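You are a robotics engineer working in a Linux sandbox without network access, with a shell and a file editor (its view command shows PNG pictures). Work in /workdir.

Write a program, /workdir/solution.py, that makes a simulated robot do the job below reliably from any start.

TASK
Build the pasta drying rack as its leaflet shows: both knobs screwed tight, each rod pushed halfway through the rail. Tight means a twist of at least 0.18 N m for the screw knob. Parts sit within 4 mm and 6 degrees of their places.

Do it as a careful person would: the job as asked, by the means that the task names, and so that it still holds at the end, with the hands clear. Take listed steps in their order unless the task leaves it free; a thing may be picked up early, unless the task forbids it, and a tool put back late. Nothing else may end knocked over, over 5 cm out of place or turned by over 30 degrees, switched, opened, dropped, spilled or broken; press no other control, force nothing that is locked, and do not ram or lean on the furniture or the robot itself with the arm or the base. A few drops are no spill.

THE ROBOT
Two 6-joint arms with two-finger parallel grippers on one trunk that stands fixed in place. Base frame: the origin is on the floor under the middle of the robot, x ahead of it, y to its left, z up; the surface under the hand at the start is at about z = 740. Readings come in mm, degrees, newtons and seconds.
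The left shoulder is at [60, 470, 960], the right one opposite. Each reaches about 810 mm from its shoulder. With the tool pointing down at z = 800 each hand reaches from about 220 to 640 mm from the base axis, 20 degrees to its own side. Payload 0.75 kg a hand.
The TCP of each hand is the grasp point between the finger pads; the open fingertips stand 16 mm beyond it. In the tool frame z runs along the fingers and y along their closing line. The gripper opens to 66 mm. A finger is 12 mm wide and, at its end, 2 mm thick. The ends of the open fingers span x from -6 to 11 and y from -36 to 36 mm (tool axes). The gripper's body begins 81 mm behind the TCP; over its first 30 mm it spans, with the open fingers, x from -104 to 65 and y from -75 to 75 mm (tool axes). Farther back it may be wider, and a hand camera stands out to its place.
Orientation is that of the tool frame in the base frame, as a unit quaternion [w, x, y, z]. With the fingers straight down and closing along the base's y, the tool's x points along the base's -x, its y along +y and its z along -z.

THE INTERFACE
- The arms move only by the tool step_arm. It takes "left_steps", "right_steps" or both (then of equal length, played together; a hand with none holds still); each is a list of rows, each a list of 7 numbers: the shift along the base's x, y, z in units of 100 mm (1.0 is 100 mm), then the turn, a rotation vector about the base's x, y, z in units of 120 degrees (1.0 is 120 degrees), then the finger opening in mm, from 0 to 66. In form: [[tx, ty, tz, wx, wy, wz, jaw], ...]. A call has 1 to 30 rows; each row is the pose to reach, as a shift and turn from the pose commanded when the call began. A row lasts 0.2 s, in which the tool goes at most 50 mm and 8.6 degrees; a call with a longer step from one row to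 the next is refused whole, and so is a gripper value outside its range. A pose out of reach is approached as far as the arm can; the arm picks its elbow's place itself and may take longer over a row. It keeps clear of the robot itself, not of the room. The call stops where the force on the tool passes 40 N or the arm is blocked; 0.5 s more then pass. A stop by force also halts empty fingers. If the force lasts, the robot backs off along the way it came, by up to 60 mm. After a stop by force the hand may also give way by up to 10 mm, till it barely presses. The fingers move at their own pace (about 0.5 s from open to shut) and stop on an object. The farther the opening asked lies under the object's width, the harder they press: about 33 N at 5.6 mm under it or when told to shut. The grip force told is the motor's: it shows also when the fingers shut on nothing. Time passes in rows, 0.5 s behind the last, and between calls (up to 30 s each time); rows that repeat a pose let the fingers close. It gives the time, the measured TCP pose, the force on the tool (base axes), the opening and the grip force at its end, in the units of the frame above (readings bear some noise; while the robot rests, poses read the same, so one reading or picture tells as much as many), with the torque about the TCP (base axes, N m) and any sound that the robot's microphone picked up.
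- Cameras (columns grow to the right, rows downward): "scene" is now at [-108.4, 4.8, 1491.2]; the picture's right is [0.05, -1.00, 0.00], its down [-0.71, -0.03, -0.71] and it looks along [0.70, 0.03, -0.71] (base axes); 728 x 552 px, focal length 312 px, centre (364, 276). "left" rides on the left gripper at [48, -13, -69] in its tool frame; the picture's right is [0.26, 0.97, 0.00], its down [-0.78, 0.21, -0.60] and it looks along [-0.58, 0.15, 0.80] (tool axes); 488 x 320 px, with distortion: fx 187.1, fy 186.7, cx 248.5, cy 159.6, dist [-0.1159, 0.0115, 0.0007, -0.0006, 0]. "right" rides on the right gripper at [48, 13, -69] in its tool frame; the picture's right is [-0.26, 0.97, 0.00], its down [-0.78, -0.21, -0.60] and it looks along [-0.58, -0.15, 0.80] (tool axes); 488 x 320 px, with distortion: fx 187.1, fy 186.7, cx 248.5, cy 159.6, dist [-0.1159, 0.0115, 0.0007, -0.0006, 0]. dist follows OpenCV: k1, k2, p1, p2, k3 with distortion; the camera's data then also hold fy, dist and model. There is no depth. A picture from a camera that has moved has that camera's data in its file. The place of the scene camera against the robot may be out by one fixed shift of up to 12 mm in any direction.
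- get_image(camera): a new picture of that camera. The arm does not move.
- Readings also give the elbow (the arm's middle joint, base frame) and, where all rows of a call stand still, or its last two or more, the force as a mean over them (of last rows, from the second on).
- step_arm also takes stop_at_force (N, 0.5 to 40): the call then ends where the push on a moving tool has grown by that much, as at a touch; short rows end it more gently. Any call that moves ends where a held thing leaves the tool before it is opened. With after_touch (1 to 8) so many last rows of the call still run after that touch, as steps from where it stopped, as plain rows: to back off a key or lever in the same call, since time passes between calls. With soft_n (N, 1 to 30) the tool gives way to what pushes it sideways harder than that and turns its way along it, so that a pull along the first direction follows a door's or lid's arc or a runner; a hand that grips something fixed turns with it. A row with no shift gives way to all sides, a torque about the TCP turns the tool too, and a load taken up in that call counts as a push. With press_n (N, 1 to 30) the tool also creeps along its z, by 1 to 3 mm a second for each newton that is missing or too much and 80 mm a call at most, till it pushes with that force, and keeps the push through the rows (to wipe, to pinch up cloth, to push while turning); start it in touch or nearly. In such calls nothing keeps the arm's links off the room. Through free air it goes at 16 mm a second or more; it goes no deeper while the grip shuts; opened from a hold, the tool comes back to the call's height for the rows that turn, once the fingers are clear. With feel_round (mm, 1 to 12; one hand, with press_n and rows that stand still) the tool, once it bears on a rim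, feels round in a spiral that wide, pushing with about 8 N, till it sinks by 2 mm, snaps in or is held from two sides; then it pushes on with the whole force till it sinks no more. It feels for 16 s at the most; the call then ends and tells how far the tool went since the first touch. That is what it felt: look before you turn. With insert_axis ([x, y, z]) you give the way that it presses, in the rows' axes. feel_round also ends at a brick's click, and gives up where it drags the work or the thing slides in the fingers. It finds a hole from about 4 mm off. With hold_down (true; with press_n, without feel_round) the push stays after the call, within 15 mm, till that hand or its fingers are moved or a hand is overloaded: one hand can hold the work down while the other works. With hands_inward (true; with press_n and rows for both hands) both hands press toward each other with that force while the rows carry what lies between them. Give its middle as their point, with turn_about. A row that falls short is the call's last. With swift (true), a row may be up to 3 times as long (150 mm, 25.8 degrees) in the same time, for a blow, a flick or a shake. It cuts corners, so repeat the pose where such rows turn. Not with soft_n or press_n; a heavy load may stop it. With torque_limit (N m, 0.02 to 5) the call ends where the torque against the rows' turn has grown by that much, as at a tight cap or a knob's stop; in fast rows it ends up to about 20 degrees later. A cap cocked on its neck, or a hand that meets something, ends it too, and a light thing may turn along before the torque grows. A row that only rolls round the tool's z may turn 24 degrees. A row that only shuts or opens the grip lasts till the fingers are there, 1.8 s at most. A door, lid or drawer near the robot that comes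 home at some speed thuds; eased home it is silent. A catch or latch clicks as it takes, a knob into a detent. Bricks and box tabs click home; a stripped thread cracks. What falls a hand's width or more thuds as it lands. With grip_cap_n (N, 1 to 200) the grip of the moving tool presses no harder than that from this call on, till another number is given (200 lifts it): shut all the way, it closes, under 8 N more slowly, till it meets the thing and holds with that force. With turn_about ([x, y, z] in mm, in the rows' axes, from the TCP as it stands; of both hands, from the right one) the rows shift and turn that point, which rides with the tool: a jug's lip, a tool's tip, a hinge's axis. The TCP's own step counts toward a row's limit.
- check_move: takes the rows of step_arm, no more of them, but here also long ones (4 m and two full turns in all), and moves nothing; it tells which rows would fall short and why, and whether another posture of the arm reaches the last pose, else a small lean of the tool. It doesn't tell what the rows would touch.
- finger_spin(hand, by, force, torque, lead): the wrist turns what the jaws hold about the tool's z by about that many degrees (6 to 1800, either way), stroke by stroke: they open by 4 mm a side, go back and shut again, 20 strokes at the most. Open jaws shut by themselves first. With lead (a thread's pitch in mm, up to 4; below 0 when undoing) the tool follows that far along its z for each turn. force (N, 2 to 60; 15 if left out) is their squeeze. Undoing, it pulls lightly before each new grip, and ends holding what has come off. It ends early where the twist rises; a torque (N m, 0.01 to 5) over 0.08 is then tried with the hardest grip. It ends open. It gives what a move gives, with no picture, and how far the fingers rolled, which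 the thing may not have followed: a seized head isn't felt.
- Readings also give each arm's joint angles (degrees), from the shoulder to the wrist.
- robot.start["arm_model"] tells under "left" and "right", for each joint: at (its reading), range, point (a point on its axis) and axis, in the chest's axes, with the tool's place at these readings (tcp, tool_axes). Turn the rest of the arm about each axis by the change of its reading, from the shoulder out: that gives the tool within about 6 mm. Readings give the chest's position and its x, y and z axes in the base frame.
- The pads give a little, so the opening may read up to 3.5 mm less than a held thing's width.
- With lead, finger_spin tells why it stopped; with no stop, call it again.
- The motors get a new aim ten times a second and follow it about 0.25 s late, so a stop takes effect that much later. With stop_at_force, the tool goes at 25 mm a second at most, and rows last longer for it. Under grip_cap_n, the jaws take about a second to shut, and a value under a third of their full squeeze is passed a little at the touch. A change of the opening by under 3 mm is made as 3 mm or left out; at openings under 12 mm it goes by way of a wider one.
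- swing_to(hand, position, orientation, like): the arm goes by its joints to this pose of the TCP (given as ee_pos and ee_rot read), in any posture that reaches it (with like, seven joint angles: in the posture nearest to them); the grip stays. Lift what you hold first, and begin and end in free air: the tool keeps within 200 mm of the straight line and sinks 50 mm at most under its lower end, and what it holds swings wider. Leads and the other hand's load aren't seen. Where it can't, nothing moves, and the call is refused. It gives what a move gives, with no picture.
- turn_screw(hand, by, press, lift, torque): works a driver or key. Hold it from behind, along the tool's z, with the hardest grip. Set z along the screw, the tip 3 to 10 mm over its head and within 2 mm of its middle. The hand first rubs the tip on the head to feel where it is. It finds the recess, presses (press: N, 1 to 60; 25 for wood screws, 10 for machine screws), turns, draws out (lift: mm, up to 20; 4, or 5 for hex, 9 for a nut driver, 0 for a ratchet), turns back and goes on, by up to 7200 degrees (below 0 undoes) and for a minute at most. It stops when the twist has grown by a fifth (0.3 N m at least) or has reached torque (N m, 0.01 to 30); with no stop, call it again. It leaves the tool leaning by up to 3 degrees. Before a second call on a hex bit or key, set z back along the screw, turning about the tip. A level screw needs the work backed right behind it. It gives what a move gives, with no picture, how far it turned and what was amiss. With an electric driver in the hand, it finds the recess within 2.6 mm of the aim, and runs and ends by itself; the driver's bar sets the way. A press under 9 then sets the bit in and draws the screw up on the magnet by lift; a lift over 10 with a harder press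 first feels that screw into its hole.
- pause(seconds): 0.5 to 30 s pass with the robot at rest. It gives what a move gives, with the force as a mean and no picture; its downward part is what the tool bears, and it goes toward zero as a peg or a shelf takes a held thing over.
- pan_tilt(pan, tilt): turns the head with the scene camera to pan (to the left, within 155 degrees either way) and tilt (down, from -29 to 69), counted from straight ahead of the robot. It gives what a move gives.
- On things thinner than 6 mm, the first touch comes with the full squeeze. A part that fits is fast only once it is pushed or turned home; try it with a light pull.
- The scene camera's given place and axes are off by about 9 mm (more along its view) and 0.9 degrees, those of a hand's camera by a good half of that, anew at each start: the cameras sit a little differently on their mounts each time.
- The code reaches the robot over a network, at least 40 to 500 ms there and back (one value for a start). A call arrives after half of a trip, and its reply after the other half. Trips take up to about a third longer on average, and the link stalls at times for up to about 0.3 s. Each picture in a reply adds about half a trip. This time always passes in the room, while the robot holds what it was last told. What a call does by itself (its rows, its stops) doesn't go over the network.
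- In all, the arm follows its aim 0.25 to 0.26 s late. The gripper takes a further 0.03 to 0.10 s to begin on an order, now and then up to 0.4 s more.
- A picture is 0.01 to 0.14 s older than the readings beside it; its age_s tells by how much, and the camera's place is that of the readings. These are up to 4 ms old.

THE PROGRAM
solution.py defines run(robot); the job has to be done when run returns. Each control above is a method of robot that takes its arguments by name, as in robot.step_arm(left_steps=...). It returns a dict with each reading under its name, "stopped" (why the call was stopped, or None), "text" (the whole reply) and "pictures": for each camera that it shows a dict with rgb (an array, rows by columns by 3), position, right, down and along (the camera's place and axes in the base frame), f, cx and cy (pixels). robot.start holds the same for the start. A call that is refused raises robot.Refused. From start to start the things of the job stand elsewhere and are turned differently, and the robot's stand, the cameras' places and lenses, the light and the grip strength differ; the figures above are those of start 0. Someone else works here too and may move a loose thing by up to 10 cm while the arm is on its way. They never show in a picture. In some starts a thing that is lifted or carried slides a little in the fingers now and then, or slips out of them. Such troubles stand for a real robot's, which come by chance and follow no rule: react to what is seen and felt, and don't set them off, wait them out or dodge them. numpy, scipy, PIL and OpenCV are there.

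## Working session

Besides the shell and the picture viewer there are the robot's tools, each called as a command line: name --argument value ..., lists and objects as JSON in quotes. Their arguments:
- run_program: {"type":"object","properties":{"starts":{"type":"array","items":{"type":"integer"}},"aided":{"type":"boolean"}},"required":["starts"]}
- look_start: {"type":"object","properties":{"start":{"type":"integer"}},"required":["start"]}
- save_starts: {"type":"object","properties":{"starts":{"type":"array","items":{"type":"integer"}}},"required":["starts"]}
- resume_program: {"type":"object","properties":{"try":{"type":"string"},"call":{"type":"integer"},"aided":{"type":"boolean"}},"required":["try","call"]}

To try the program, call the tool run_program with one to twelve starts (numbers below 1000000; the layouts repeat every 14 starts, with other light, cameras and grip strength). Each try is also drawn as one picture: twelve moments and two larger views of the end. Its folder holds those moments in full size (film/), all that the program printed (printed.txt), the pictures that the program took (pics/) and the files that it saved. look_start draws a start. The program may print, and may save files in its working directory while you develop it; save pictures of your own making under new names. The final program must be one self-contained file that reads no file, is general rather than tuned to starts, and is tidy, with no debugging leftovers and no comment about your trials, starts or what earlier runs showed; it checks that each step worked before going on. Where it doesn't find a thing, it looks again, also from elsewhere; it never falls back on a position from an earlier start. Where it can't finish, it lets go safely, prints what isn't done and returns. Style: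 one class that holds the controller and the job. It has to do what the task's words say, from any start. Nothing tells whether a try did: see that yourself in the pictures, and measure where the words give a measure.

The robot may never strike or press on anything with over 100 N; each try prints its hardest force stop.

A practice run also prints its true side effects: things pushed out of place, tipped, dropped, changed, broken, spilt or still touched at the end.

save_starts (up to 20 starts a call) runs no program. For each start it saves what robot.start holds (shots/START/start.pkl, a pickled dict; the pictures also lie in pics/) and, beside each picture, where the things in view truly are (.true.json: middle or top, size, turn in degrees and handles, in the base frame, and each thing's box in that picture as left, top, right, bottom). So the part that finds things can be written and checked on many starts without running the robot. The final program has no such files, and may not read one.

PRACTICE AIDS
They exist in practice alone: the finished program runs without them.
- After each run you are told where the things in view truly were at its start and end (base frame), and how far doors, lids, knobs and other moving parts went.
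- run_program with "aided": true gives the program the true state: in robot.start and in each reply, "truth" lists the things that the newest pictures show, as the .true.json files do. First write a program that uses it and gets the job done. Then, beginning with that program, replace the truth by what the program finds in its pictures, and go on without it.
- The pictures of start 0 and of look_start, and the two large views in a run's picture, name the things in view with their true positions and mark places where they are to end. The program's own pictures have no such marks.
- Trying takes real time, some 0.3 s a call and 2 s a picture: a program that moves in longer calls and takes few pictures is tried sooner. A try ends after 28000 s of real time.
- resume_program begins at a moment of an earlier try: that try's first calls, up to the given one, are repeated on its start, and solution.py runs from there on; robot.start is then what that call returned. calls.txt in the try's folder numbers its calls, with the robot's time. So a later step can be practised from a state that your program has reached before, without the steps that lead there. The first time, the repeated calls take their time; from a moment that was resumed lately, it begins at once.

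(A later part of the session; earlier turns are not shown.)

```bash
cd /workdir; cat src/c_move.py src/d_job.py
```

```text
    # ------------------------------------------------------------ moving

    def reach(self, hand, T):
        """The readings at which the tool truly has the pose(s) T; NaN where it can't."""
        stand = self.nodes[hand + " stand"].T @ pose(-SHOULDER[hand])
        true = joint_angles(hand, inv(stand) @ T @ inv(self.nodes[hand].T))
        q = 2 * true - self.true_angles(hand, np.nan_to_num(true))
        within = ((q > JOINT_RANGE[:, 0]) & (q < JOINT_RANGE[:, 1])).all(-1, keepdims=True)
        return np.where(within, q, np.nan)

    def load(self, hand):
        """Balls that cover what a hand holds, in its tool frame."""
        for name in self.parts():
            node = self.nodes[name]
            if node.parent == hand:
                balls = SHAPES[node.kind].balls
                return np.c_[carry(node.T, balls[:, :3]), balls[:, 3]]
        return None

    def arm(self, hand, q=None):
        return self.balls(hand, q, load=self.load(hand)).reshape(-1, 4)

    def obstacles(self, hand, ignore=()):
        names = [n for n in self.parts() if n not in ignore and not (hand and self.nodes[n].parent == hand)]
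        return self.boxes(names) + [box for n, box in self.fixtures.items() if n not in ignore]

    def clearance(self, hand, q, boxes, other=None, opening=None, load=None):
        """The free space round an arm at joint angles q. Its body also stays above low clutter."""
        balls = self.balls(hand, q, opening, load)[..., 5:, :]
        centres, radii = balls[..., :3], balls[..., 3]
        free = centres[..., 2] - TABLE - np.where(radii >= 20, 30, -8)
        for T, half in boxes:
            outside = np.abs((centres - T[:3, 3]) @ T[:3, :3]) - half
            free = np.minimum(free, np.linalg.norm(np.maximum(outside, 0), axis=-1))
        if other is not None:
            squared = (centres**2).sum(-1)[..., None] - 2 * centres @ other[:, :3].T + (other[:, :3]**2).sum(-1)
            free = np.minimum(free, (np.sqrt(np.abs(squared)) - other[:, 3]).min(-1) - 12)
        return (free - radii).min(-1)

    def strain(self, hand, poses, opening, ignore=()):
        """How awkward each of these tool poses is; infinite out of reach or without room."""
        q = self.reach(hand, poses)
        cost, ok = np.full(poses.shape[:-2], np.inf), ~np.isnan(q[..., 0])
        q = q[ok]
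        if len(q):
            boxes = self.obstacles(hand, ignore)
            free = np.concatenate([self.clearance(hand, some, boxes, None, opening)
                                   for some in np.array_split(q, len(q) // 500 + 1)])
            limit = np.minimum(q - JOINT_RANGE[:, 0], JOINT_RANGE[:, 1] - q)
            cost[ok] = np.where(free < -1, np.inf, (np.maximum(1 - limit / [20, 10, 35, 20, 25, 20], 0)**2).sum(1) * 4
                                + (q[:, 3] / 90)**2 + np.maximum(1 - free / 6, 0))
        return cost

    @staticmethod
    def effort(dq):
        """Roughly the seconds that a change of the joint angles takes."""
        return np.linalg.norm(dq * [1, 1, 0.8, 0.9, 0.9, 0.9], axis=-1) / 35

    def route(self, hand, goal, margin=21):
        """A path of joint angles to the goal that keeps clear of everything, or None."""
        ends = np.array([self.q[hand], goal])
        scene = (self.obstacles(hand), self.arm(OTHER[hand]), self.jaw[hand] or None, self.load(hand))
        at_ends = self.clearance(hand, ends, *scene) - 4

        def free(q):
            need = (at_ends + 25 * self.effort(q[:, None] - ends)).min(1)
            return self.clearance(hand, q, *scene) >= np.minimum(need, margin)

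        def leg(a, b):
            return np.linspace(stops[a], stops[b], int(self.effort(stops[b] - stops[a]) / 0.07) + 2)[1:]

        size, lift = self.rng.uniform(0.25, 1.3, (250, 1))**2, self.rng.uniform(0, 1.3, (250, 6)) * [0, -35, -12, 0, 0, 0]
        stops = ends[0] + self.rng.uniform(-0.3, 1.3, (250, 1)).clip(0, 1) * (goal - ends[0])
        stops = np.clip(stops + size * (lift + self.rng.normal(size=(250, 6)) * [16, 10, 16, 14, 18, 25]), *JOINT_RANGE.T)
        stops = np.vstack([ends, stops[free(stops)]])
        effort = self.effort(stops[:, None] - stops)
        cost, cleared = effort + 0.1, set()
        for _ in range(400):
            before, legs, b = dijkstra(cost, indices=0, return_predecessors=True)[1], [], 1
            while before[b] >= 0:
                legs, b = [(before[b], b)] + legs, before[b]
            for a, b in set(legs) - cleared:
                if free(leg(a, b)[::4]).all() and free(leg(a, b)).all():
                    cleared.add((a, b))
                else:
                    # Legs that are much like a blocked one are tried later.
                    cost += 0.4 * np.exp(-np.add.outer(effort[a], effort[b]))
                    cost[a, b] = np.inf
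            if legs and cleared.issuperset(legs):
                return np.vstack([leg(a, b) for a, b in legs])
        return self.route(hand, goal, 8) if margin > 8 else None

    def lag(self, hand, q, heading):
        """How far the soft joints rest from their aim, having last moved in these directions."""
        load = loads(hand, q)
        return (SAG * load - (2 * heading - 1) * (FRICTION + LOAD_FRICTION * np.abs(load))
                + self.trim[hand][heading, np.arange(6)])

    def send(self, hand, poses, **options):
        """Plays commanded poses as rows; tells whether they all ran."""
        while len(poses):
            start = self.aim[hand]
            turns = Rotation.from_matrix(poses[:30, :3, :3] @ start[:3, :3].T).as_rotvec() / DEG
            n = np.r_[np.linalg.norm(turns, axis=1) > 160, True].argmax()
            rows = np.c_[(poses[:n, :3, 3] - start[:3, 3]) / 100, turns[:n] / 120, np.full(n, self.jaw[hand])]
            self.read(self.robot.step_arm(**{hand + "_steps": rows.tolist()}, **options))
            self.aim[hand], poses = poses[n - 1], poses[n:]
            if self.reply["stopped"]:
                self.regain(hand)
                return False
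        return True

    def regain(self, hand):
        """Makes the commanded pose known again after the robot has changed it by itself."""
        self.swing(hand, self.q[hand] - self.lag(hand, self.q[hand], self.heading[hand]))

    def drive(self, hand, path, pace=44.0, push=None):
        """Follows joint angles at a pace (mm a row), aiming ahead of the joints' friction.

        A move in touch with something is given a push: the force that the tool is to exert.
        """
        heading, passed, aims = self.heading[hand], self.q[hand], []
        for q in path:
            turned = np.abs(q - passed) > [0.06, 0.12, 0.15, 0.2, 0.2, 0.2]
            heading, passed = np.where(turned, q > passed, heading), np.where(turned, q, passed)
            aims.append(q - self.lag(hand, q, heading))
            if push is not None:
                F = links(hand, q)
                torque = np.r_[push, DEG * np.cross(F[6, :3, 3], push)] @ joint_twists(hand, F)
                aims[-1] += torque / DEG / 1000 / STIFFNESS
        self.heading[hand] = heading
        aims, wanted = tool_pose(hand, np.array(aims)), tool_pose(hand, np.vstack([self.q[hand], path]))
        rows, last, mark = [], self.aim[hand], 0
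        for k, aim in enumerate(aims):
            if k + 1 < len(aims):
                distance, angle = gap(last, aims[k + 1])
                if distance < 46 and angle < 8 and gap(wanted[mark], wanted[k + 2])[0] < pace:
                    continue
            d = twist(inv(last) @ aim)
            n = int(max(np.linalg.norm(d[:3]) / 46, np.linalg.norm(d[3:]) / 8)) + 1
            rows += list(last @ nudge(np.outer(np.arange(1, n + 1) / n, d)))
            last, mark = aim, k + 1
        if not self.send(hand, np.array(rows + [last])):
            return False
        if push is None:
            self.trim[hand][heading, np.arange(6)] += 0.4 * np.clip(self.q[hand] - path[-1], -1, 1)
        return True

    def travel(self, hand, goal):
        """Goes to joint angles by a free path, sending the other arm home if it is in the way."""
        if np.isnan(goal[0]):
            raise Setback(f"the {hand} arm does not reach")
        crowded = self.clearance(hand, goal, [], self.arm(OTHER[hand]) + [0, 0, 0, 50]) < self.clearance(hand, goal, []).clip(None, 0)
        path = None if crowded else self.route(hand, goal)
        if path is None:
            self.go_home(OTHER[hand])
            path = self.route(hand, goal)
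        if path is None or not self.drive(hand, path):
            raise Setback(f"the {hand} arm found no free way")

    def go_home(self, hand):
        if np.abs(self.q[hand] - HOME).max() < 4:
            return
        path = self.route(hand, HOME)
        if path is None or not self.drive(hand, path):
            raise Setback(f"the {hand} arm found no free way home")

    def glide(self, hand, goal, pace=10.0, push=None):
        """Moves the tool in a straight line to a true pose."""
        start = self.where(hand)
        d = twist(inv(start) @ goal)
        n = int(max(np.linalg.norm(d[:3]) / min(pace, 10), np.linalg.norm(d[3:]) / 2)) + 1
        path = self.reach(hand, start @ nudge(np.outer(np.arange(1, n + 1) / n, d)))
        path = path[~np.isnan(path[:, 0])]
        return len(path) > 0 and self.drive(hand, path, pace, push)

    def settle(self, hand, goal, within=(1.0, 1.0, 2.0), tries=4):
        """Corrects the tool's pose till it is so near the goal along the base's axes."""
        for _ in range(tries):
            T = self.where(hand)
            if (np.abs(goal[:3, 3] - T[:3, 3]) < within).all() and gap(T, goal)[1] < 0.8:
                return
            self.glide(hand, goal)

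    def set_jaw(self, hand, opening):
        self.jaw[hand] = opening
        self.send(hand, np.array([self.aim[hand]]))

    def roll(self, hand, angle, step=23.5, **options):
        """Rolls the tool about its z, by any angle; returns the twist that it then exerts."""
        n, axis = int(np.ceil(abs(angle) / step)), self.aim[hand][:3, 2]
        rows = np.c_[np.zeros((n, 3)), np.outer(np.arange(1, n + 1) / n, angle * axis / 120), np.full(n, self.jaw[hand])]
        self.read(self.robot.step_arm(**{hand + "_steps": rows.tolist()}, **options))
        self.aim[hand] = self.aim[hand] @ about(Z, angle)
        self.heading[hand][5] = angle * joint_signs(hand)[5] > 0
        return -axis @ self.reply[hand + "_wrist_torque"]

    def viewpoints(self, hand, points, distance, elevation, margin, claimed=None):
        """Views of points from random free postures; each one tells which of the points it shows."""
        n, mount = 1500, self.nodes[hand + " camera"].T
        centres = (self.rng.choice(points, n) + points.mean(0)) / 2
        R = (about(Z, self.rng.uniform(-180, 180, n)) @ about(Y, 90 + self.rng.uniform(*elevation, n))
             @ about(Z, self.rng.uniform(-180, 180, n)))
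        sight = about(Y, -self.rng.uniform(8, 28, n))[:, :3, 2] * self.rng.uniform(*distance, (n, 1))
        q = self.reach(hand, pose(centres) @ R @ pose(-sight - mount[:3, 3]))
        q = q[~np.isnan(q[:, 0])][:400]
        q = q[self.clearance(hand, q, self.obstacles(hand), self.arm(OTHER[hand], claimed), OPEN) > margin][:150]
        boxes, other = self.boxes(self.parts()), self.balls(OTHER[hand])
        views = [SimpleNamespace(q=angles, effort=self.effort(angles - self.q[hand]), lens=self.lens[hand], T=T,
                                 balls=np.vstack([balls, other]))
                 for angles, T, balls in zip(q, self.true_links(hand, q)[:, 6] @ mount, self.balls(hand, q, OPEN))]
        for view in views:
            view.shows = in_picture(view.lens, carry(inv(view.T), points), 20) & ~hidden(points, view.T[:3, 3], boxes, view.balls)
        return views

    def visit(self, hand, views, worth):
        """Goes to the best of these views that there is a way to, and returns it."""
        self.jaw[hand] = OPEN
        for view in sorted(views, key=worth, reverse=True)[:3]:
            path = self.route(hand, view.q)
            if path is not None and self.drive(hand, path):
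                return view
        return None

    # ------------------------------------------------------------ getting to know the scene

    def wake_up(self):
        """Lifts both hands and takes them out of the head camera's way."""
        for hand in HANDS:
            self.aim[hand] = tool_pose(hand, self.q[hand])
            rise = np.linspace(0, max(1, 1080 - self.aim[hand][2, 3]), 5)[1:]
            self.send(hand, pose(np.outer(rise, Z)) @ self.aim[hand])
        for hand in HANDS:
            self.swing(hand, HOME)
        self.read(self.robot.pan_tilt(pan=4, tilt=50))

    def swing(self, hand, q):
        """Goes by the joints to a posture; afterwards the commanded pose is known exactly."""
        T = tool_pose(hand, q)
        *xyz, w = Rotation.from_matrix(T[:3, :3]).as_quat().tolist()
        self.read(self.robot.swing_to(hand=hand, position=T[:3, 3].tolist(), orientation=[w, *xyz],
                                      like=np.insert(q, 2, 0).tolist()))
        self.aim[hand] = tool_pose(hand, self.q[hand]) if self.reply["stopped"] else T

    def enter(self, kind, views, lies):
        """Searches pictures, the last one the newest, for the parts of a kind that are still missing."""
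        missing = [n for n in (f"{kind} {k + 1}" for k in range(SHAPES[kind].count)) if n not in self.parts()]
        for name, T in zip(missing, self.search(kind, views, len(missing), lies) if missing else []):
            if kind == "base" and name in self.nodes:
                T = min(T @ turns(Z, 2), key=lambda option: gap(option, self.nodes[name].T)[1])
            level = 0.5 if kind == "rod" else 0.05
            fit = self.fit(views[-1], kind, T, self.resting(T, 3, level), self.surroundings())
            clear = fit.share > 0.6 and fit.matched >= 20
            self.add(name, None, T, self.resting(T, 20 if clear else 5, level), kind)
            if clear:
                self.fuse(name, "shot", inv(views[-1].T) @ fit.about, fit.information, fit.gradient)
                views[-1].T = self.where("shot")

    def forget(self, names):
        for name in names:
            self.nodes[name].kind = None
            self.tight.discard(name)

    def find(self, views, ways):
        """Searches for missing parts, lying in so many ways, till no more turn up."""
        known = self.parts()
        for kind, shape in SHAPES.items():
            self.enter(kind, views, shape.lies[:ways])
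            if kind == "rod" and self.parts("rod") and not self.seats:
                self.place_rest()
        if self.parts() != known:
            self.find(views, ways)

    def fence(self):
        """Shuts off the room beside and behind the parts, where the wall and other things stand."""
        points = np.vstack([[[500, 480, 0]]] + [carry(self.where(n), SHAPES[self.nodes[n].kind].inside) for n in self.parts()])
        self.fixtures["wall"] = (pose((400, points[:, 1].max() + 290, 1200)), np.array([900, 200, 500]))
        for y in (-500, 500):
            far = points[points[:, 1] * y > -25000, 0].max(initial=600)
            self.fixtures[f"back {y}"] = (pose((far + 255, y, TABLE)), np.array([200, 500, 290]))

    def place_rest(self):
        """Enters the bars of the rest that the rods lie on."""
        rods = np.array([self.where(n) for n in self.parts("rod")])
        yaw = np.angle(((rods[:, 0, 0] + 1j * rods[:, 1, 0])**2).sum(), deg=True) / 2
        T = pose([*rods[:, :2, 3].mean(0), TABLE], yaw * Z)
        for s in (-1, 1):
            self.fixtures[f"rest, comb {s}"] = (T @ pose((70 * s, 0, 9)), np.array([7, 110, 9]))
            self.fixtures[f"rest, side {s}"] = (T @ pose((0, 108 * s, 4)), np.array([76, 3, 4]))

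    def tour(self, hand, points, distance, stops):
        """Looks at points and at the base from postures that differ much, which also calibrates the arm."""
        base = [carry(self.where(n), SHAPES["base"].inside) + 15 * Z for n in self.parts("base")]
        views, count, weights = [], len(points), np.ones(len(points))

        def worth(view):
            novelty = min(self.effort(view.q - np.array(self.visited[hand])).min(), 2.5)
            return (np.average(view.shows[:count], weights=weights) + 0.02 * view.shows[count:].sum()
                    + 0.2 * novelty - 0.03 * view.effort)

        self.go_home(OTHER[hand])
        for _ in range(stops):
            view = self.visit(hand, self.viewpoints(hand, np.vstack([points] + base), distance, (40, 90), 35), worth)
            if view:
                weights[view.shows[:count]] *= 0.3
                self.visited[hand].append(view.q)
                views.append(self.look(hand))
        return views

    def overview(self):
        """Pictures of the whole table from above whatever may stand on it."""
        views = []
        for hand in HANDS:
            self.go_home(hand)
            self.look(hand, [])
            self.fixtures["unknown"] = (pose((600, 0, TABLE)), np.array([400, 1000, 250]))
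            table = lattice(np.arange(300, 780, 75), SIDE[hand] * np.arange(-30, 500, 75), [TABLE + 40])
            views += self.tour(hand, table, (360, 500), 3)
            self.go_home(hand)
            del self.fixtures["unknown"]
        return views + [self.look("scene")]

    def inspect(self, names):
        """Pictures of these parts from near by."""
        views = []
        for hand in HANDS:
            mine = [n for n in names if self.where(n)[1, 3] * SIDE[hand] > 0 or self.nodes[n].parent or n == "base 1"]
            if mine:
                points = np.vstack([carry(self.where(n), SHAPES[self.nodes[n].kind].inside[::3]) + 25 * Z for n in mine])
                views += self.tour(hand, points, (200, 320), min(len(mine) + 1, 3))
        return views

    def refuted(self, views):
        """The parts that these pictures show not to be where they are thought to be."""
        fits = {n: [view.fits[n] for view in views if n in view.fits] for n in self.parts()}
        return [n for n in fits if not any(fit.seen for fit in fits[n]) and any(fit.wrong > 0.2 and fit.shown > 20 for fit in fits[n])]

    def scan(self):
        """Looks over the table with all cameras, forgets parts that are gone and finds missing ones."""
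        self.fence()
        self.enter("base", [self.look("scene")], SHAPES["base"].lies)
        views = self.overview()
        known = self.parts()
        self.find(views, 1)
        self.fence()
        views += self.inspect(self.parts())
        for hand in HANDS:
            self.go_home(hand)
```

```bash
cd /workdir; cat src/e_base.py src/f_hand.py
```

```text
    # ------------------------------------------------------------ making room for the work

    def room(self, ignore):
        """A function that tells how far places on the table (x + iy) are from anything on it."""
        cells = lattice(np.arange(100, 900, 4), np.arange(-500, 600, 4), [TABLE + 5])
        taken = np.zeros(len(cells), bool)
        for T, half in self.obstacles(None, ignore):
            local = np.abs((cells - T[:3, 3]) @ T[:3, :3])
            taken |= (local < half + 2 + 200 * (np.abs(T[2, :3]) > 0.9)).all(1)
        field = 4 * cv2.distanceTransform((~taken).reshape(275, 200).astype(np.uint8), cv2.DIST_L2, 5)
        return lambda z: field[np.clip((z.imag + 502) // 4, 0, 274).astype(int),
                               np.clip((z.real - 98) // 4, 0, 199).astype(int)]

    def drag_plans(self, ignore):
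        """Ways to drag the base to where both arms can work, the best first.

        A stroke moves one socket; the base follows like a trailer. Each plan is a cost and a list
        of strokes, and each stroke is the socket and the poses (centre, direction) it leads through.
        """
        room, T = self.room(ignore), self.where("base 1")
        posts = np.array([complex(*self.where(n)[:2, 3]) for n in self.loose("post")])
        discs = np.array([-100, -50, 0, 50, 100, 145 + 45j, 145 - 45j, -145 + 45j, -145 - 45j])
        radii = np.array([58] * 5 + [12] * 4)
        ends = np.repeat([-1, 1], 16)[:, None]
        pull = np.tile(np.exp(2j * np.pi * (np.arange(16) + 1e-4) / 16), 2)[:, None]
        bend = ends * pull.imag / (SOCKET_X + TRAIL)
        spin = np.exp(1j * bend * np.arange(20, 221, 20))
        shift = (pull.real / (1j * bend) + ends * TRAIL) * (spin - 1)

        def space(z, u):
            return (room(z[..., None] + u[..., None] * discs) - radii).min(-1)

        def unfit(z, u):
            skew = np.angle(-u * u, deg=True) / 2 - BENCH_SKEW
            return (((z - BENCH).real / 20)**2 + ((z - BENCH).imag / 25)**2 + (skew / 7)**2
                    + (np.maximum(35 - space(z, u), 0) / 15)**2)

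        z, u = np.array([complex(*T[:2, 3])]), np.array([complex(*T[:2, 0])])
        cost, trails, plans = np.zeros(1), [[]], [(unfit(z, u)[0], [])]
        for _ in range(6):
            zs, us = z[:, None, None] + u[:, None, None] * shift, u[:, None, None] * spin
            free = space(zs, us) > np.minimum(space(z, u) - 3, 14)[:, None, None]
            sockets = np.concatenate([zs[..., :1] * 0 + (z[:, None, None] + u[:, None, None] * ends * SOCKET_X),
                                      zs + us * ends * SOCKET_X], -1)
            roomy = (np.abs(sockets[..., None] - posts) > 90).all(-1)
            near = [np.cumprod(roomy & (np.abs(sockets - complex(*SHOULDER[h][:2])) < 700), -1) for h in HANDS]
            options = np.argwhere(np.cumprod(free, -1) * np.maximum(*near)[..., 1:])
            i, j, k = options.T
            spent = cost[i] + 2 + (k + 1) * (0.05 + 0.15 * np.maximum(-ends * pull.real, 0)[j, 0])
            z, u = zs[i, j, k], us[i, j, k]
            total = spent + unfit(z, u)
            order = np.argsort(total)
            cell = z.real // 16 + 100 * (z.imag // 16) + 1e4 * (np.angle(u * u, deg=True) // 14)
            first = np.sort(np.unique(cell[order], return_index=True)[1])
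            keep = order[np.r_[first[:300], self.rng.permutation(first[300:])[:900]].astype(int)]
            trails = [trails[a] + [(ends[b, 0], zs[a, b, :c + 1].copy(), us[a, b, :c + 1].copy())]
                      for a, b, c in options[keep]]
            plans += zip(total[keep], trails[:60])
            z, u, cost = z[keep], u[keep], spent[keep]
            if not len(keep) or cost.min() + 2 > min(plan[0] for plan in plans):
                break
        return sorted(plans, key=lambda plan: plan[0])

    # ------------------------------------------------------------ handling parts

    def choose(self, name, hands, hold, places, stand_off, place_costs=0.0):
        """The best hand, grip and place for taking a part to one of these places, or None."""
        options, tools = [], self.where(name) @ hold.grips
        for hand in hands:
            pick = 1 + tools[:, 2, 2] + sum(self.strain(hand, tools @ pose(-back * Z), hold.opening) for back in (0, 40))
            good = np.argsort(pick)[:np.isfinite(pick).sum()]
            good = np.r_[good[:15], self.rng.permutation(good[15:])[:45]]
            ends = places[:, None] @ hold.grips[good]
            total = pick[good] + np.reshape(place_costs, (-1, 1))
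            total = total + sum(self.strain(hand, T, hold.opening, [name]) for T in (ends, pose(stand_off) @ ends))
            if np.isfinite(total).any():
                place, k = np.unravel_index(total.argmin(), total.shape)
                options.append(SimpleNamespace(cost=total.min(), name=name, hand=hand, hold=hold,
                                               grip=hold.grips[good[k]], place=place))
        return cheapest(options)

    def landmarks(self, name):
        """The parts that fix the camera's pose, and last the one that is looked for."""
        return [n for n in self.parts() if n != name and self.nodes[n].kind in ("base", "rail", "post")
                and self.nodes[n].parent not in HANDS] + [name]

    def sight(self, hand, name, slack):
        """Looks at a part that the hand is near, and which may have been shifted by about so much."""
        play = self.resting(self.where(name), slack, spin=slack * (3 if name.startswith("post") else 1))
        if not self.look(hand, self.landmarks(name), {name: play}).fits[name].seen:
            self.suspects.add(name)
            raise Setback(f"the {name} is not where it was")

    def take(self, plan):
        """Closes the hand on a part, after two looks at it from near by; returns the grip made."""
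        name, hand = plan.name, plan.hand

        def goal(back):
            T = self.where(name) @ plan.grip
            tips = carry(T, lattice((-6, 11), (-plan.hold.opening / 2, plan.hold.opening / 2), [16]))
            return pose(max(TABLE + 0.5 - tips[:, 2].min(), 0) * Z) @ T @ pose(-back * Z)

        self.jaw[hand] = OPEN
        hovers = np.array([goal(back) for back in (80, 60, 40)])
        self.travel(hand, self.reach(hand, hovers[(self.strain(hand, hovers, OPEN) + [0, 1, 2]).argmin()]))
        self.sight(hand, name, 3)
        self.jaw[hand] = plan.hold.opening
        self.glide(hand, goal(32), 20)
        self.sight(hand, name, 2)
        self.glide(hand, goal(16))
        self.settle(hand, goal(16), (1.2, 1.2, 4))
        if not self.glide(hand, goal(0), 6):
            raise Setback(f"the hand met something on its way to the {name}")
        self.settle(hand, goal(0), (1.5, 1.5, 2))
        self.set_jaw(hand, 0)
        if not self.grips(hand, plan.hold):
            self.suspects.add(name)
            raise Setback(f"the hand missed the {name}")
        return plan.grip @ nudge(twist(inv(self.where(name) @ plan.grip) @ self.where(hand)) * [1, 0, 1, 0, 1, 0])

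    def grips(self, hand, hold):
        return abs(self.opening[hand] - hold.width + 1) < 4

    def grasp(self, plan):
        """Takes a part, which from now on goes with the hand."""
        self.add(plan.name, plan.hand, inv(self.take(plan)), np.zeros(6), self.nodes[plan.name].kind)
        slot = self.nodes[plan.name].slot
        self.P[slot, slot] = self.slip(plan.name, 1.5)

    def fetch(self, plan):
        """Takes a part and lifts it."""
        self.grasp(plan)
        self.glide(plan.hand, pose(15 * Z) @ self.where(plan.hand), 6)
        self.glide(plan.hand, pose(35 * Z) @ self.where(plan.hand), 15)
        self.check_grip(plan.name, [plan.hand])

    def slip(self, name, size):
        """Covariance of a part's slip between the pads."""
        A = adjoint(inv(self.nodes[name].T) @ pose(PAD))
        return A @ np.diag(np.square(np.array([1, 0.2, 1, 0.4, 1.5, 0.4]) * size)) @ A.T

    def check_grip(self, name, cameras):
        """Sees how a part now sits in the fingers; returns the other parts that were seen, too."""
        node, seen, missed = self.nodes[name], set(), False
        if self.opening[node.parent] < 2.5:
            raise Setback(f"the {name} has slipped out")
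        for camera in cameras:
            view = self.look(camera, self.landmarks(name), {name: self.slip(name, 2.5)})
            if not view.fits[name].seen:
                view.fits.update(self.track(view, [name], {name: self.slip(name, 7)}))
            seen |= {n for n, fit in view.fits.items() if fit.seen}
            missed |= view.fits[name].wrong > 0.25
        if name not in seen and (missed or len(cameras) > 1):
            raise Setback(f"the {name} has shifted in the fingers")
        return seen

    def let_go(self, hand, opening, back=45):
        self.set_jaw(hand, opening)
        self.glide(hand, self.where(hand) @ pose(-20 * Z), 7)
        self.glide(hand, self.where(hand) @ pose((20 - back) * Z), 15)

    def set_down(self, name, place):
        """Stands the held part on the table."""
        node = self.nodes[name]
        hand = node.parent

        def goal(height):
            return pose(height * Z) @ place @ inv(node.T)

        self.travel(hand, self.reach(hand, goal(45)))
        self.look(hand, self.landmarks(name), {name: self.slip(name, 3)})
        self.glide(hand, goal(10))
        self.glide(hand, goal(-1.5), 4, push=-1.0 * Z)
        T = pose([*self.where(name)[:2, 3] - place[:2, 3], 0]) @ place
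        self.add(name, None, T, self.resting(T, 2), node.kind)
        self.let_go(hand, min(max(self.opening[hand] + 22, 36), OPEN), 60)
        self.sight(hand, name, 1)

    def free_places(self, name, wish, lie):
        """Free places on the table for a part, and their costs, of which wish gives a share."""
        kind, room, n = self.nodes[name].kind, self.room([name]), 3000
        spots = self.rng.uniform([240, -450, TABLE], [620, 450, TABLE], (n, 3))
        yaws, spins = self.rng.uniform(-180, 180, (2, n, 1))
        places = pose(spots, yaws * Z) @ lie @ pose(turn=spins * SHAPES[kind].axis)
        free = room(carry(places, SHAPES[kind].inside) @ [1, 1j, 0]).min(1)
        way = np.linalg.norm(spots - self.where(name)[:3, 3], axis=1)
        costs = wish(places) + 2 * np.maximum(1 - free / 90, 0) + way / 600 + 100 * (free < 25)
        best = np.argsort(costs)[:120]
        return places[best], costs[best]

    def relocate(self, name, wish):
        """Moves a part to a free spot of the table; wish gives a cost for each place."""
        shape = SHAPES[self.nodes[name].kind]
        for lie in shape.stands:
            places, costs = self.free_places(name, wish, lie)
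            plan = cheapest(self.choose(name, HANDS, hold, places, 45 * Z, costs) for hold in shape.holds)
            if plan:
                self.fetch(plan)
                return self.set_down(name, places[plan.place])
        raise Setback(f"the {name} is out of reach")

    def put_down(self, name):
        """Puts a held part on the table, wherever the hand can."""
        node = self.nodes[name]
        hand = node.parent
        for lie in SHAPES[node.kind].stands + SHAPES[node.kind].lies:
            places, costs = self.free_places(name, lambda places: self.within_reach([hand], places), lie)
            costs += sum(self.strain(hand, pose(height * Z) @ places @ inv(node.T), OPEN) for height in (6, 45))
            if np.isfinite(costs).any():
                return self.set_down(name, places[costs.argmin()])
        raise Setback(f"there is no place for the {name}")

    @staticmethod
    def within_reach(hands, places):
        """A cost for places, by how far they lie from the best ground of all these hands."""
        return np.max([((np.linalg.norm(places[:, :2, 3] - SHOULDER[h][:2], axis=1) - 450) / 90)**2 for h in hands], 0)

    def drag(self, end, centres, directions):
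        """Drags the base through these poses by one socket; tells whether a hand can do that."""
        hold, rack, options = SHAPES["base"].holds[0], ["base 1"] + self.mounted(), []
        track = pose(np.c_[centres.real, centres.imag, np.full(len(centres), TABLE)],
                     np.outer(np.angle(directions, deg=True), Z))
        grips = pose(end * SOCKET_X * X) @ hold.grips
        for hand in HANDS:
            tools = self.where("base 1") @ grips
            cost = 1 + tools[:, 2, 2] + sum(self.strain(hand, tools @ pose(-back * Z), hold.opening) for back in (0, 40))
            cost = cost + 2 * self.strain(hand, track[:, None] @ grips, hold.opening, rack).max(0)
            cost[np.abs(np.diff(self.reach(hand, track[:, None] @ grips), axis=0)).max((0, 2), initial=0) > 40] = np.inf
            options.append(SimpleNamespace(cost=cost.min(), name="base 1", hand=hand, hold=hold, grip=grips[cost.argmin()]))
        plan = cheapest(options)
        if plan.cost == np.inf:
            return False
        hand, grip = plan.hand, self.take(plan)
        path = self.reach(hand, track @ grip)
        self.drive(hand, path[~np.isnan(path[:, 0])], 12, push=0 * Z)
        d = twist(self.where(hand) @ inv(grip))
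        T = pose([d[0], d[1], TABLE], d[5] * Z)
        self.add("base 1", None, T, self.resting(T, 5), "base")
        self.let_go(hand, hold.opening, 70)
        self.look("scene", self.landmarks("base 1"))
        self.sight(hand, "base 1", 1)
        return True

    def move_base(self):
        """Drags the base a stroke nearer to where both arms can work, or moves a knob out of its way."""
        rack, knobs = ["base 1"] + self.mounted(), self.loose("knob")
        plans, bold = self.drag_plans(rack), self.drag_plans(rack + knobs)
        if bold[0][0] + 3 < plans[0][0]:
            swept = np.concatenate([np.ravel(z + u * np.linspace(-110, 110, 6)[:, None]) for _, z, u in bold[0][1]]
                                   + [[complex(*self.where("base 1")[:2, 3])]])

            def distance(places):
                return np.abs(places[:, 0, 3, None] + 1j * places[:, 1, 3, None] - swept).min(1)

            name = min(knobs, key=lambda n: distance(self.where(n)[None])[0])
            return self.relocate(name, lambda places: np.minimum(*(self.within_reach([h], places) for h in HANDS))
                                 + np.maximum(140 - distance(places), 0) / 10)
        for _, strokes in plans[:60]:
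            if not strokes:
                break
            if self.drag(*strokes[0]):
                return
        self.bench = self.where("base 1")
```

```bash
cd /workdir; cat src/g_build.py src/z_run.py; cat dev/harness.py dev/build.py dev/resume.py
```

```text
    # ------------------------------------------------------------ putting parts together

    def watch(self, hand, points, claimed, way):
        """Posts a hand where its camera shows points from another side than the working hand's does."""
        q, shares = self.viewpoints(hand, points, (130, 240), (20, 65), 25, claimed=claimed)
        if len(q):
            centre = points.mean(0)
            own = unit(self.where(OTHER[hand] + " camera")[:3, 3] - centre)
            sights = (self.true_links(hand, q)[:, 6] @ self.nodes[hand + " camera"].T)[:, :3, 3] - centre
            across = np.abs(unit(sights) @ unit(np.cross(own, way)))
            near = -np.linalg.norm(sights, axis=1) / 300
            self.visit(hand, q, 2 * shares + across + near - 0.1 * self.effort(q - self.q[hand]))

    def offset(self, name):
        """How far a part is from its seat, as a twist in the seat's frame."""
        seat = self.seats[name]
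        return twist(inv(self.where(seat.host) @ seat.T) @ self.where(name))

    def shortfall(self, name):
        """How far a part still has to go along its way; a rod can also have gone too far."""
        left = -self.offset(name)[:3] @ self.seats[name].way
        return abs(left) if name.startswith("rod") else left

    def aim_at(self, name, left):
        """The tool pose that brings the held part so far short of its seat."""
        seat = self.seats[name]
        return self.where(seat.host) @ seat.T @ pose(-left * seat.way) @ inv(self.nodes[name].T)

    def advance(self, name, left, pace, push=None):
        """Moves the held part to so far short of its seat; returns how far short it is seen to be."""
        hand = self.nodes[name].parent
        self.glide(hand, self.aim_at(name, left), pace, push)
        seen = self.check_grip(name, [hand, OTHER[hand]])
        log("   offset", self.offset(name), "sd", np.sqrt(np.diag(self.doubt(name, self.seats[name].host))).round(2).tolist())
        return self.shortfall(name) if self.seats[name].host in seen else np.inf

    def observe(self, name):
        """Posts the free hand so that it sees the held part go into its seat."""
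        seat, hand = self.seats[name], self.nodes[name].parent
        poses = [self.aim_at(name, left) for left in np.linspace(0, seat.depth + 30, 3)]
        claimed = self.reach(hand, np.array(poses + [poses[0] @ pose(-50 * Z)]))
        T = self.where(seat.host) @ seat.T
        self.watch(OTHER[hand], carry(T, seat.mouth), claimed[~np.isnan(claimed[:, 0])], T[:3, :3] @ seat.way)

    def insert(self, plan, **seat):
        """Fetches a part and slides it into a seat.

        The seat is a pose T on a host; the part gets there along a way (in its own frame), by a
        depth. The mouth holds points that show how it meets the host.
        """
        name, hand, depth = plan.name, plan.hand, seat["depth"]
        self.seats[name] = SimpleNamespace(hold=plan.hold, **seat)
        self.fetch(plan)
        self.travel(hand, self.reach(hand, self.aim_at(name, depth + 30)))
        self.check_grip(name, [hand])
        for attempt in range(6):
            if attempt % 2 == 0:
                self.observe(name)
            self.advance(name, depth + 16, 10)
            if self.advance(name, depth + 5, 6) < np.inf and self.advance(name, depth - 7, 3, 0 * Z) < depth - 3:
                if all(self.advance(name, left, 6, 0 * Z) < left + 5 for left in range(int(depth) - 30, 10, -45)):
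                    if self.push_home(name):
                        return
            self.glide(hand, self.aim_at(name, depth + 30), 6, 0 * Z)
        raise Setback(f"the {name} does not go in")

    def push_home(self, name):
        """Takes the held part the rest of its way and lets go of it; tells whether it got there."""
        seat, node = self.seats[name], self.nodes[name]
        hand = node.parent
        if not any(self.advance(name, -beyond, 5, 0 * Z) < 1.5 for beyond in ((0, 0, 0) if node.kind == "rod" else (4, 8, 12))):
            return False
        self.glide(hand, self.where(hand), 5, 0 * Z)
        self.add(name, seat.host, self.relative(name, seat.host)[0], np.ones(6), node.kind)
        self.let_go(hand, seat.hold.opening, 50)
        if not any([self.look(camera, self.landmarks(name)).fits[name].seen for camera in (hand, OTHER[hand])]):
            self.suspects.add(name)
            raise Setback(f"the {name} did not stay in its place")
        log("   final", self.offset(name))
        return True

    def reseat(self, name):
        """Takes a part that sits short of its seat, or beyond it, and slides it there."""
        seat = self.seats[name]
        plan = self.choose(name, HANDS, seat.hold, (self.where(seat.host) @ seat.T)[None], 0 * Z)
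        if plan is None:
            raise Setback(f"the {name} is out of place and out of reach")
        self.grasp(plan)
        self.observe(name)
        if not self.push_home(name):
            raise Setback(f"the {name} does not go home")

    def set_post(self):
        taken = [np.sign(self.seats[n].T[0, 3]) for n in self.mounted("post")]
        seats = np.concatenate([pose((s * SOCKET_X, 0, SOCKET_FLOOR)) @ turns(Z, 4) for s in (-1, 1) if s not in taken])
        places, depth = self.where("base 1") @ seats, COLLAR_TOP - SOCKET_FLOOR
        plan = cheapest(self.choose(n, HANDS, SHAPES["post"].holds[0], places, (depth + 30) * Z, -places[:, 1, 3] / 100)
                        for n in self.loose("post"))
        if plan is None:
            name = min(self.loose("post"), key=lambda n: self.within_reach(["right"], self.where(n)[None])[0])
            return self.relocate(name, lambda places: self.within_reach(["right"], places))
        self.insert(plan, host="base 1", T=seats[plan.place], way=-Z, depth=depth,
                    mouth=lattice((-25, 25), (-25, 25), (depth + 2, depth + 40)))

    def set_rail(self):
        a, b = sorted((carry(self.nodes[n].T, STUD_TOP * Z[None])[0] for n in self.parts("post")), key=lambda p: p[0])
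        middle = [*(a + b)[:2] / 2, SOCKET_FLOOR + POST_HEIGHT + RAIL_HEIGHT / 2]
        seats = pose(middle, np.arctan2(b[1] - a[1], b[0] - a[0]) / DEG * Z) @ turns(Z, 2)
        depth = STUD_TOP - POST_HEIGHT
        plan = self.choose("rail 1", HANDS, SHAPES["rail"].holds[0], self.where("base 1") @ seats, (depth + 30) * Z)
        if plan is None:
            return self.relocate("rail 1", lambda places: self.within_reach(["right"], places))
        self.insert(plan, host="base 1", T=seats[plan.place], way=-Z, depth=depth,
                    mouth=lattice((-150, -110, 110, 150), (-25, 25), (-30, depth + 15)))

    def set_knob(self):
        """Puts a knob on a free stud, as far as it goes without turning."""
        taken = [self.nodes[n].parent for n in self.mounted("knob")]
        seats = [(n, pose((KNOB_SEAT + THREAD) * Z) @ T) for n in self.parts("post") if n not in taken for T in turns(Z, 12)]
        places, depth = np.array([self.where(n) @ T for n, T in seats]), STUD_TOP - KNOB_SEAT - THREAD
        plan = cheapest(self.choose(n, HANDS, SHAPES["knob"].holds[0], places, (depth + 30) * Z) for n in self.loose("knob"))
        if plan is None:
            return self.relocate(self.loose("knob")[0], lambda places: self.within_reach(HANDS, places))
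        host, T = seats[plan.place]
        self.insert(plan, host=host, T=T, way=-Z, depth=depth, mouth=lattice((-18, 18), (-18, 18), (-3, 14)))

    def tighten(self, name):
        """Screws a knob down in long strokes of the wrist, then twists it till the fingers slip."""
        hold, host = SHAPES["knob"].holds[0], self.nodes[name].parent
        upright = hold.grips[hold.grips[:, 2, 2] < -0.999]
        height = np.clip(self.nodes[name].T[2, 3] - KNOB_SEAT, 0, THREAD)

        def goal(grip, above=0):
            return self.where(host) @ pose((KNOB_SEAT + height + above) * Z) @ grip

        hand = min(HANDS, key=lambda h: self.strain(h, goal(upright), 44, [name]).min())
        wound = np.abs(self.reach(hand, goal(upright, 40))[:, 5] - SIDE[hand] * STROKE / 2)
        grip = upright[np.nan_to_num(wound, nan=999).argmin()]
        self.go_home(OTHER[hand])
        self.jaw[hand] = hold.opening
        self.travel(hand, self.reach(hand, goal(grip, 40)))
        self.sight(hand, name, 0.5)
        self.glide(hand, goal(grip, 20))
        self.glide(hand, goal(grip), 6)
        snug = False
        for _ in range(14):
            self.settle(hand, goal(grip), (1.2, 1.2, 2))
            self.set_jaw(hand, 0)
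            if not self.grips(hand, hold):
                break
            if snug:
                torque = max(self.roll(hand, 12, 4) for _ in range(2))
                log("   torque", torque, self.opening[hand], twist(inv(goal(grip)) @ self.where(hand)))
                if torque > TIGHT:
                    self.tight.add(name)
                    break
            else:
                snug = self.roll(hand, STROKE, torque_limit=0.2) > 0.15 or self.reply["stopped"]
                height = 0 if snug else max(height - STROKE / 360, 0)
                log("   stroke", self.reply["time"], self.reply[hand + "_wrist_torque"], self.opening[hand], twist(inv(goal(grip)) @ self.where(hand)))
            if self.reply["stopped"]:
                self.regain(hand)
            self.set_jaw(hand, 44)
            self.roll(hand, twist(inv(self.where(hand)) @ goal(grip) @ about(Z, STROKE / 2))[5] - STROKE / 2)
        self.add(name, host, pose((KNOB_SEAT + height) * Z), [0.3, 0.3, 2, 0.3, 0.3, 0.1], "knob")
        self.let_go(hand, hold.opening, 50)
        self.sight(hand, name, 0.5)
        log("   final", twist(self.nodes[name].T))
        if name not in self.tight:
            raise Setback(f"the {name} does not get tight")

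    def set_rod(self):
        """Pushes a rod halfway through the rail, filling the holes from right to left."""
        rail, depth, rolls = self.where("rail 1"), ROD_HALF + 13, np.arange(-15, 16, 5)
        front = about(Z, -90 * np.sign(rail[1, 0]))
        taken = [round((inv(front) @ self.seats[n].T)[1, 3] / HOLE_PITCH) for n in self.mounted("rod")]
        hole = min(k for k in range(-3, 4) if k not in taken)
        seats, plans = front @ pose(hole * HOLE_PITCH * Y) @ about(X, rolls), []
        for name in self.loose("rod"):
            for hold, flip in zip(SHAPES["rod"].holds, turns(Z, 2)):
                plans.append(self.choose(name, ["left"], hold, rail @ seats @ flip, -(depth + 30) * (rail @ front)[:3, 0],
                                         0.3 * (rolls / 15)**2 + self.where(name)[1, 3] / 60))
                if plans[-1]:
                    plans[-1].flip = flip
        plan = cheapest(plans)
        if plan is None:
            return self.relocate(self.loose("rod")[0], lambda places: self.within_reach(["left"], places) + 4 * places[:, 1, 0]**2)
        self.insert(plan, host="rail 1", T=seats[plan.place] @ plan.flip, way=plan.flip[:3, 0], depth=depth,
                    mouth=carry(plan.flip, lattice((-70, -40, -13, 40), (-15, 15), [0])))

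    # ------------------------------------------------------------ the job

    def withdraw(self, hand):
        """Gets a hand out of whatever it was at, puts down what it holds, and takes it home."""
        self.regain(hand)
        held = [n for n in self.parts() if self.nodes[n].parent == hand]
        if held and self.opening[hand] > 2.5:
            seat = self.seats.get(held[0])
            if seat and np.linalg.norm(self.offset(held[0])[:3]) < seat.depth + 25:
                self.glide(hand, self.aim_at(held[0], seat.depth + 30), 6, 0 * Z)
            self.put_down(held[0])
        elif self.clearance(hand, self.q[hand], self.obstacles(hand)) < 25 or self.jaw[hand] == 0:
            self.forget(held)
            self.let_go(hand, min(self.opening[hand] + 14, OPEN) if self.jaw[hand] == 0 else self.jaw[hand], 50)
        self.jaw[hand] = OPEN
        self.go_home(hand)

    def recover(self):
        for hand in sorted(HANDS, key=lambda h: self.jaw[h] == 0):
            self.withdraw(hand)
        self.scan()

    def verify(self):
        """Looks the finished rack over from both sides."""
        seen = set()
        points = np.vstack([carry(self.where(n), SHAPES["rod"].inside[::7]) for n in self.parts("rod")])
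        play = {n: np.diag([25, 0.1, 0.1, 0.01, 0.1, 0.1]) for n in self.parts("rod")}
        for hand in HANDS:
            self.go_home(OTHER[hand])
            for view in self.tour(hand, points, 1.0, (200, 300), 2, [HOME], play):
                seen |= {n for n, fit in view.fits.items() if fit.seen}
        log("   verify", {n: self.offset(n).round(1).tolist() for n in self.mounted()}, set(self.parts()) - seen)
        self.suspects = set(self.parts()) - seen
        if self.suspects:
            raise Setback("not seen on the rack: " + ", ".join(sorted(self.suspects)))

    def next_step(self):
        """What there is to do next, by the leaflet's order; None when the rack is built."""
        if "base 1" in self.parts() and np.any(np.array(gap(self.bench, self.where("base 1"))) > [25, 8]):
            return self.move_base
        for name in self.mounted():
            if name.startswith("knob") and name not in self.tight:
                return lambda: self.tighten(name)
            if self.shortfall(name) > 2.5:
                return lambda: self.reseat(name)
        for kind, step in (("post", self.set_post), ("rail", self.set_rail), ("knob", self.set_knob), ("rod", self.set_rod)):
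            if len(self.mounted(kind)) < SHAPES[kind].count:
                return step if self.loose(kind) and "base 1" in self.parts() else self.scan
        return None

    def unfinished(self):
        missing = [f"{shape.count - len(self.mounted(kind))} {kind}(s) not mounted" for kind, shape in SHAPES.items()
                   if kind != "base" and len(self.mounted(kind)) < shape.count]
        return (missing + [f"{n} not tight" for n in self.mounted("knob") if n not in self.tight]
                + [f"{n} out of place" for n in self.mounted() if self.shortfall(n) > 2.5])

    def run(self):
        self.wake_up()
        self.work(self.survey)

    def work(self, step):
        setbacks = 0
        for _ in range(90):
            try:
                step()
                checked, step = step == self.verify, self.next_step()
                if step is None and checked:
                    break
                step = step or self.verify
            except (Setback, self.robot.Refused) as trouble:
                log("SETBACK", trouble)
                print("Setback:", trouble)
                step, setbacks = self.recover, setbacks + 1
                if setbacks > 15:
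                    break
        for hand in HANDS:
            try:
                self.withdraw(hand)
            except (Setback, self.robot.Refused) as trouble:
                print("Setback:", trouble)
        print("Not done: " + ", ".join(self.unfinished()) if self.unfinished() else "The rack is built.")


def run(robot):
    PastaRack(robot).run()

# ================= dev harness
import pickle as _pk, time as _time, base64 as _b64, traceback as _tb, copy as _copy
np.set_printoptions(suppress=True,linewidth=250,precision=1)
_LOG=open('log.txt','w')
def log(*a):
    print(*a,file=_LOG); _LOG.flush()
class _Robot:
    def __init__(s,r): s.r=r; s.n=_CALL0; s.start=r.start; s.Refused=r.Refused; s.truth=None; s.said=set()
    def __getattr__(s,k):
        f=getattr(s.r,k)
        def g(**kw):
            s.n+=1; r=f(**kw)
            if k=='get_image': s.pic=r['pictures'][kw['camera']]; s.truth=r.get('truth')
            else:
                odd=[l for l in r['text'].split('\n') if not l.startswith(('time','left_','right_','chest','head','left joints','right joints'))]
                new=[l for l in odd if l not in s.said or 'so far' not in l]; s.said|=set(odd)
                if new: log(f'   #{s.n} {k} TEXT',new)
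            return r
        return g
_SKIP=('robot','photos','moves')
class Dev(PastaRack):
    def state(s): return _pk.dumps({k:({a:b for a,b in v.items() if a not in('pictures','truth')} if k=='reply' else v) for k,v in s.__dict__.items() if k not in _SKIP})
    def mark(s,tag):
        log(f'== CHECKPOINT {tag} call {s.robot.n} t={s.reply["time"]}'); open(f'ck_{s.robot.n}.pkl','wb').write(s.state())
    def photo(s,camera):
        st=s.state(); v=super().photo(camera); v.camera=camera; v.n=s.robot.n
        pic=dict(s.robot.pic); pic['rgb']=cv2.imencode('.png',pic['rgb'])[1]
        _pk.dump(dict(camera=camera,state=st,pic=pic,truth=s.robot.truth),open(f'ph_{v.n:03d}.pkl','wb')); return v
    def track(s,view,names,play):
        before={n:s.where(n) for n in names}; T0=view.T
        r=super().track(view,names,play); _pk.dump((view.T,view.balls,r),open(f'fit_{view.n:03d}.pkl','wb'))
        log(f' #{view.n} look {view.camera} dcam',twist(inv(T0)@view.T),' '.join(f"{n.replace(' ','')}:{x.matched}/{x.shown}{'w%d'%(100*x.wrong) if x.wrong>.05 else ''}{('M' if x.moved else '') if x.seen else '!'}"+(f"({gap(before[n],s.where(n))[0]:.1f}mm,{gap(before[n],s.where(n))[1]:.1f}d)" if gap(before[n],s.where(n))[0]>.9 or gap(before[n],s.where(n))[1]>.9 and n[0]!='k' else '') for n,x in r.items() if x.shown and (x.seen or x.shown>14)))
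        return r
    def drive(s,hand,path,*a,**k):
        q0=s.q[hand]; t0=s.reply['time']; r=super().drive(hand,path,*a,**k); q=s.q[hand]
        e=s.where(hand)[:3,3]-s.true_links(hand,path[-1])[6,:3,3]
        s.moves.append((hand,q0,path[-1],q,joint_angles(hand,s.aim[hand]),s.heading[hand].copy(),k.get('push',a[1] if len(a)>1 else None) is None,np.r_[s.reply[hand+'_wrist_force'],s.reply[hand+'_wrist_torque']]))
        log(f' #{s.robot.n} drive {hand} t={s.reply["time"]} ({s.reply["time"]-t0:.1f}) at',s.where(hand)[:3,3],'err',e,'dq',q-path[-1],'F',s.reply[hand+'_wrist_force'],'w',s.opening[hand],'' if r else 'STOPPED')
        return r
    def search(s,kind,views,count,lies):
        t=_time.time(); r=super().search(kind,views,count,lies); log(f' search {kind} {len(r)}/{count} in {_time.time()-t:.1f}s',*[twist(T)[[0,1,2,5]] for T in r]); return r
def _wrap(name):
    f=getattr(PastaRack,name)
    def g(s,*a,**k):
        s.mark(name+' '+' '.join(x for x in a if isinstance(x,str))); return f(s,*a,**k)
    setattr(Dev,name,g)
for _n in _MARKS:
    if hasattr(PastaRack,_n): _wrap(_n)
def run(robot):
    t=_time.time(); r=_Robot(robot)
    if _STATE:
        d=Dev.__new__(Dev); d.__dict__.update(_pk.loads(_b64.b64decode(_STATE))); d.robot=r
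        for h in HANDS:
            if not hasattr(d.lens[h],'mount'): d.lens[h].mount=inv(tool_pose(h,d.q[h]))@camera_pose(r.get_image(camera=h)['pictures'][h])
    else: d=Dev(r)
    d.moves=[]
    try: _main(d)
    except Exception: log(_tb.format_exc()); print(_tb.format_exc()[-600:])
    d.mark('end'); _pk.dump(d.moves,open('moves.pkl','wb'))
    for n in d.parts(): log(n,twist(d.where(n)))
    print('real',round(_time.time()-t),'cpu',round(_time.process_time()))
# build.py [exp.py] [checkpoint.pkl]  -> solution.py with dev harness;  build.py final -> clean
import sys,glob,base64,os,re
R=os.path.dirname(os.path.abspath(__file__))+'/..'
src=''.join(open(f).read() for f in sorted(glob.glob(R+'/src/[a-z]_*.py')))
if sys.argv[1:]!=['final']:
    exp=[a for a in sys.argv[1:] if a.endswith('.py')]; ck=[a for a in sys.argv[1:] if a.endswith('.pkl')]
    src+=f"\n_STATE={base64.b64encode(open(ck[0],'rb').read()) if ck else None!r}\n_CALL0={int(re.findall(r'ck_(\d+)',ck[0])[0]) if ck else 0}\n_MARKS='scan move_base set_post set_rail set_knob set_rod tighten reseat relocate recover verify'.split()\n"
    src+=open(R+'/dev/harness.py').read()+(open(exp[0]).read() if exp else '\ndef _main(d): d.run()\n')
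open(R+'/solution.py','w').write(src); compile(src,'s','exec')
def _main(d): d.work(lambda: None)
```

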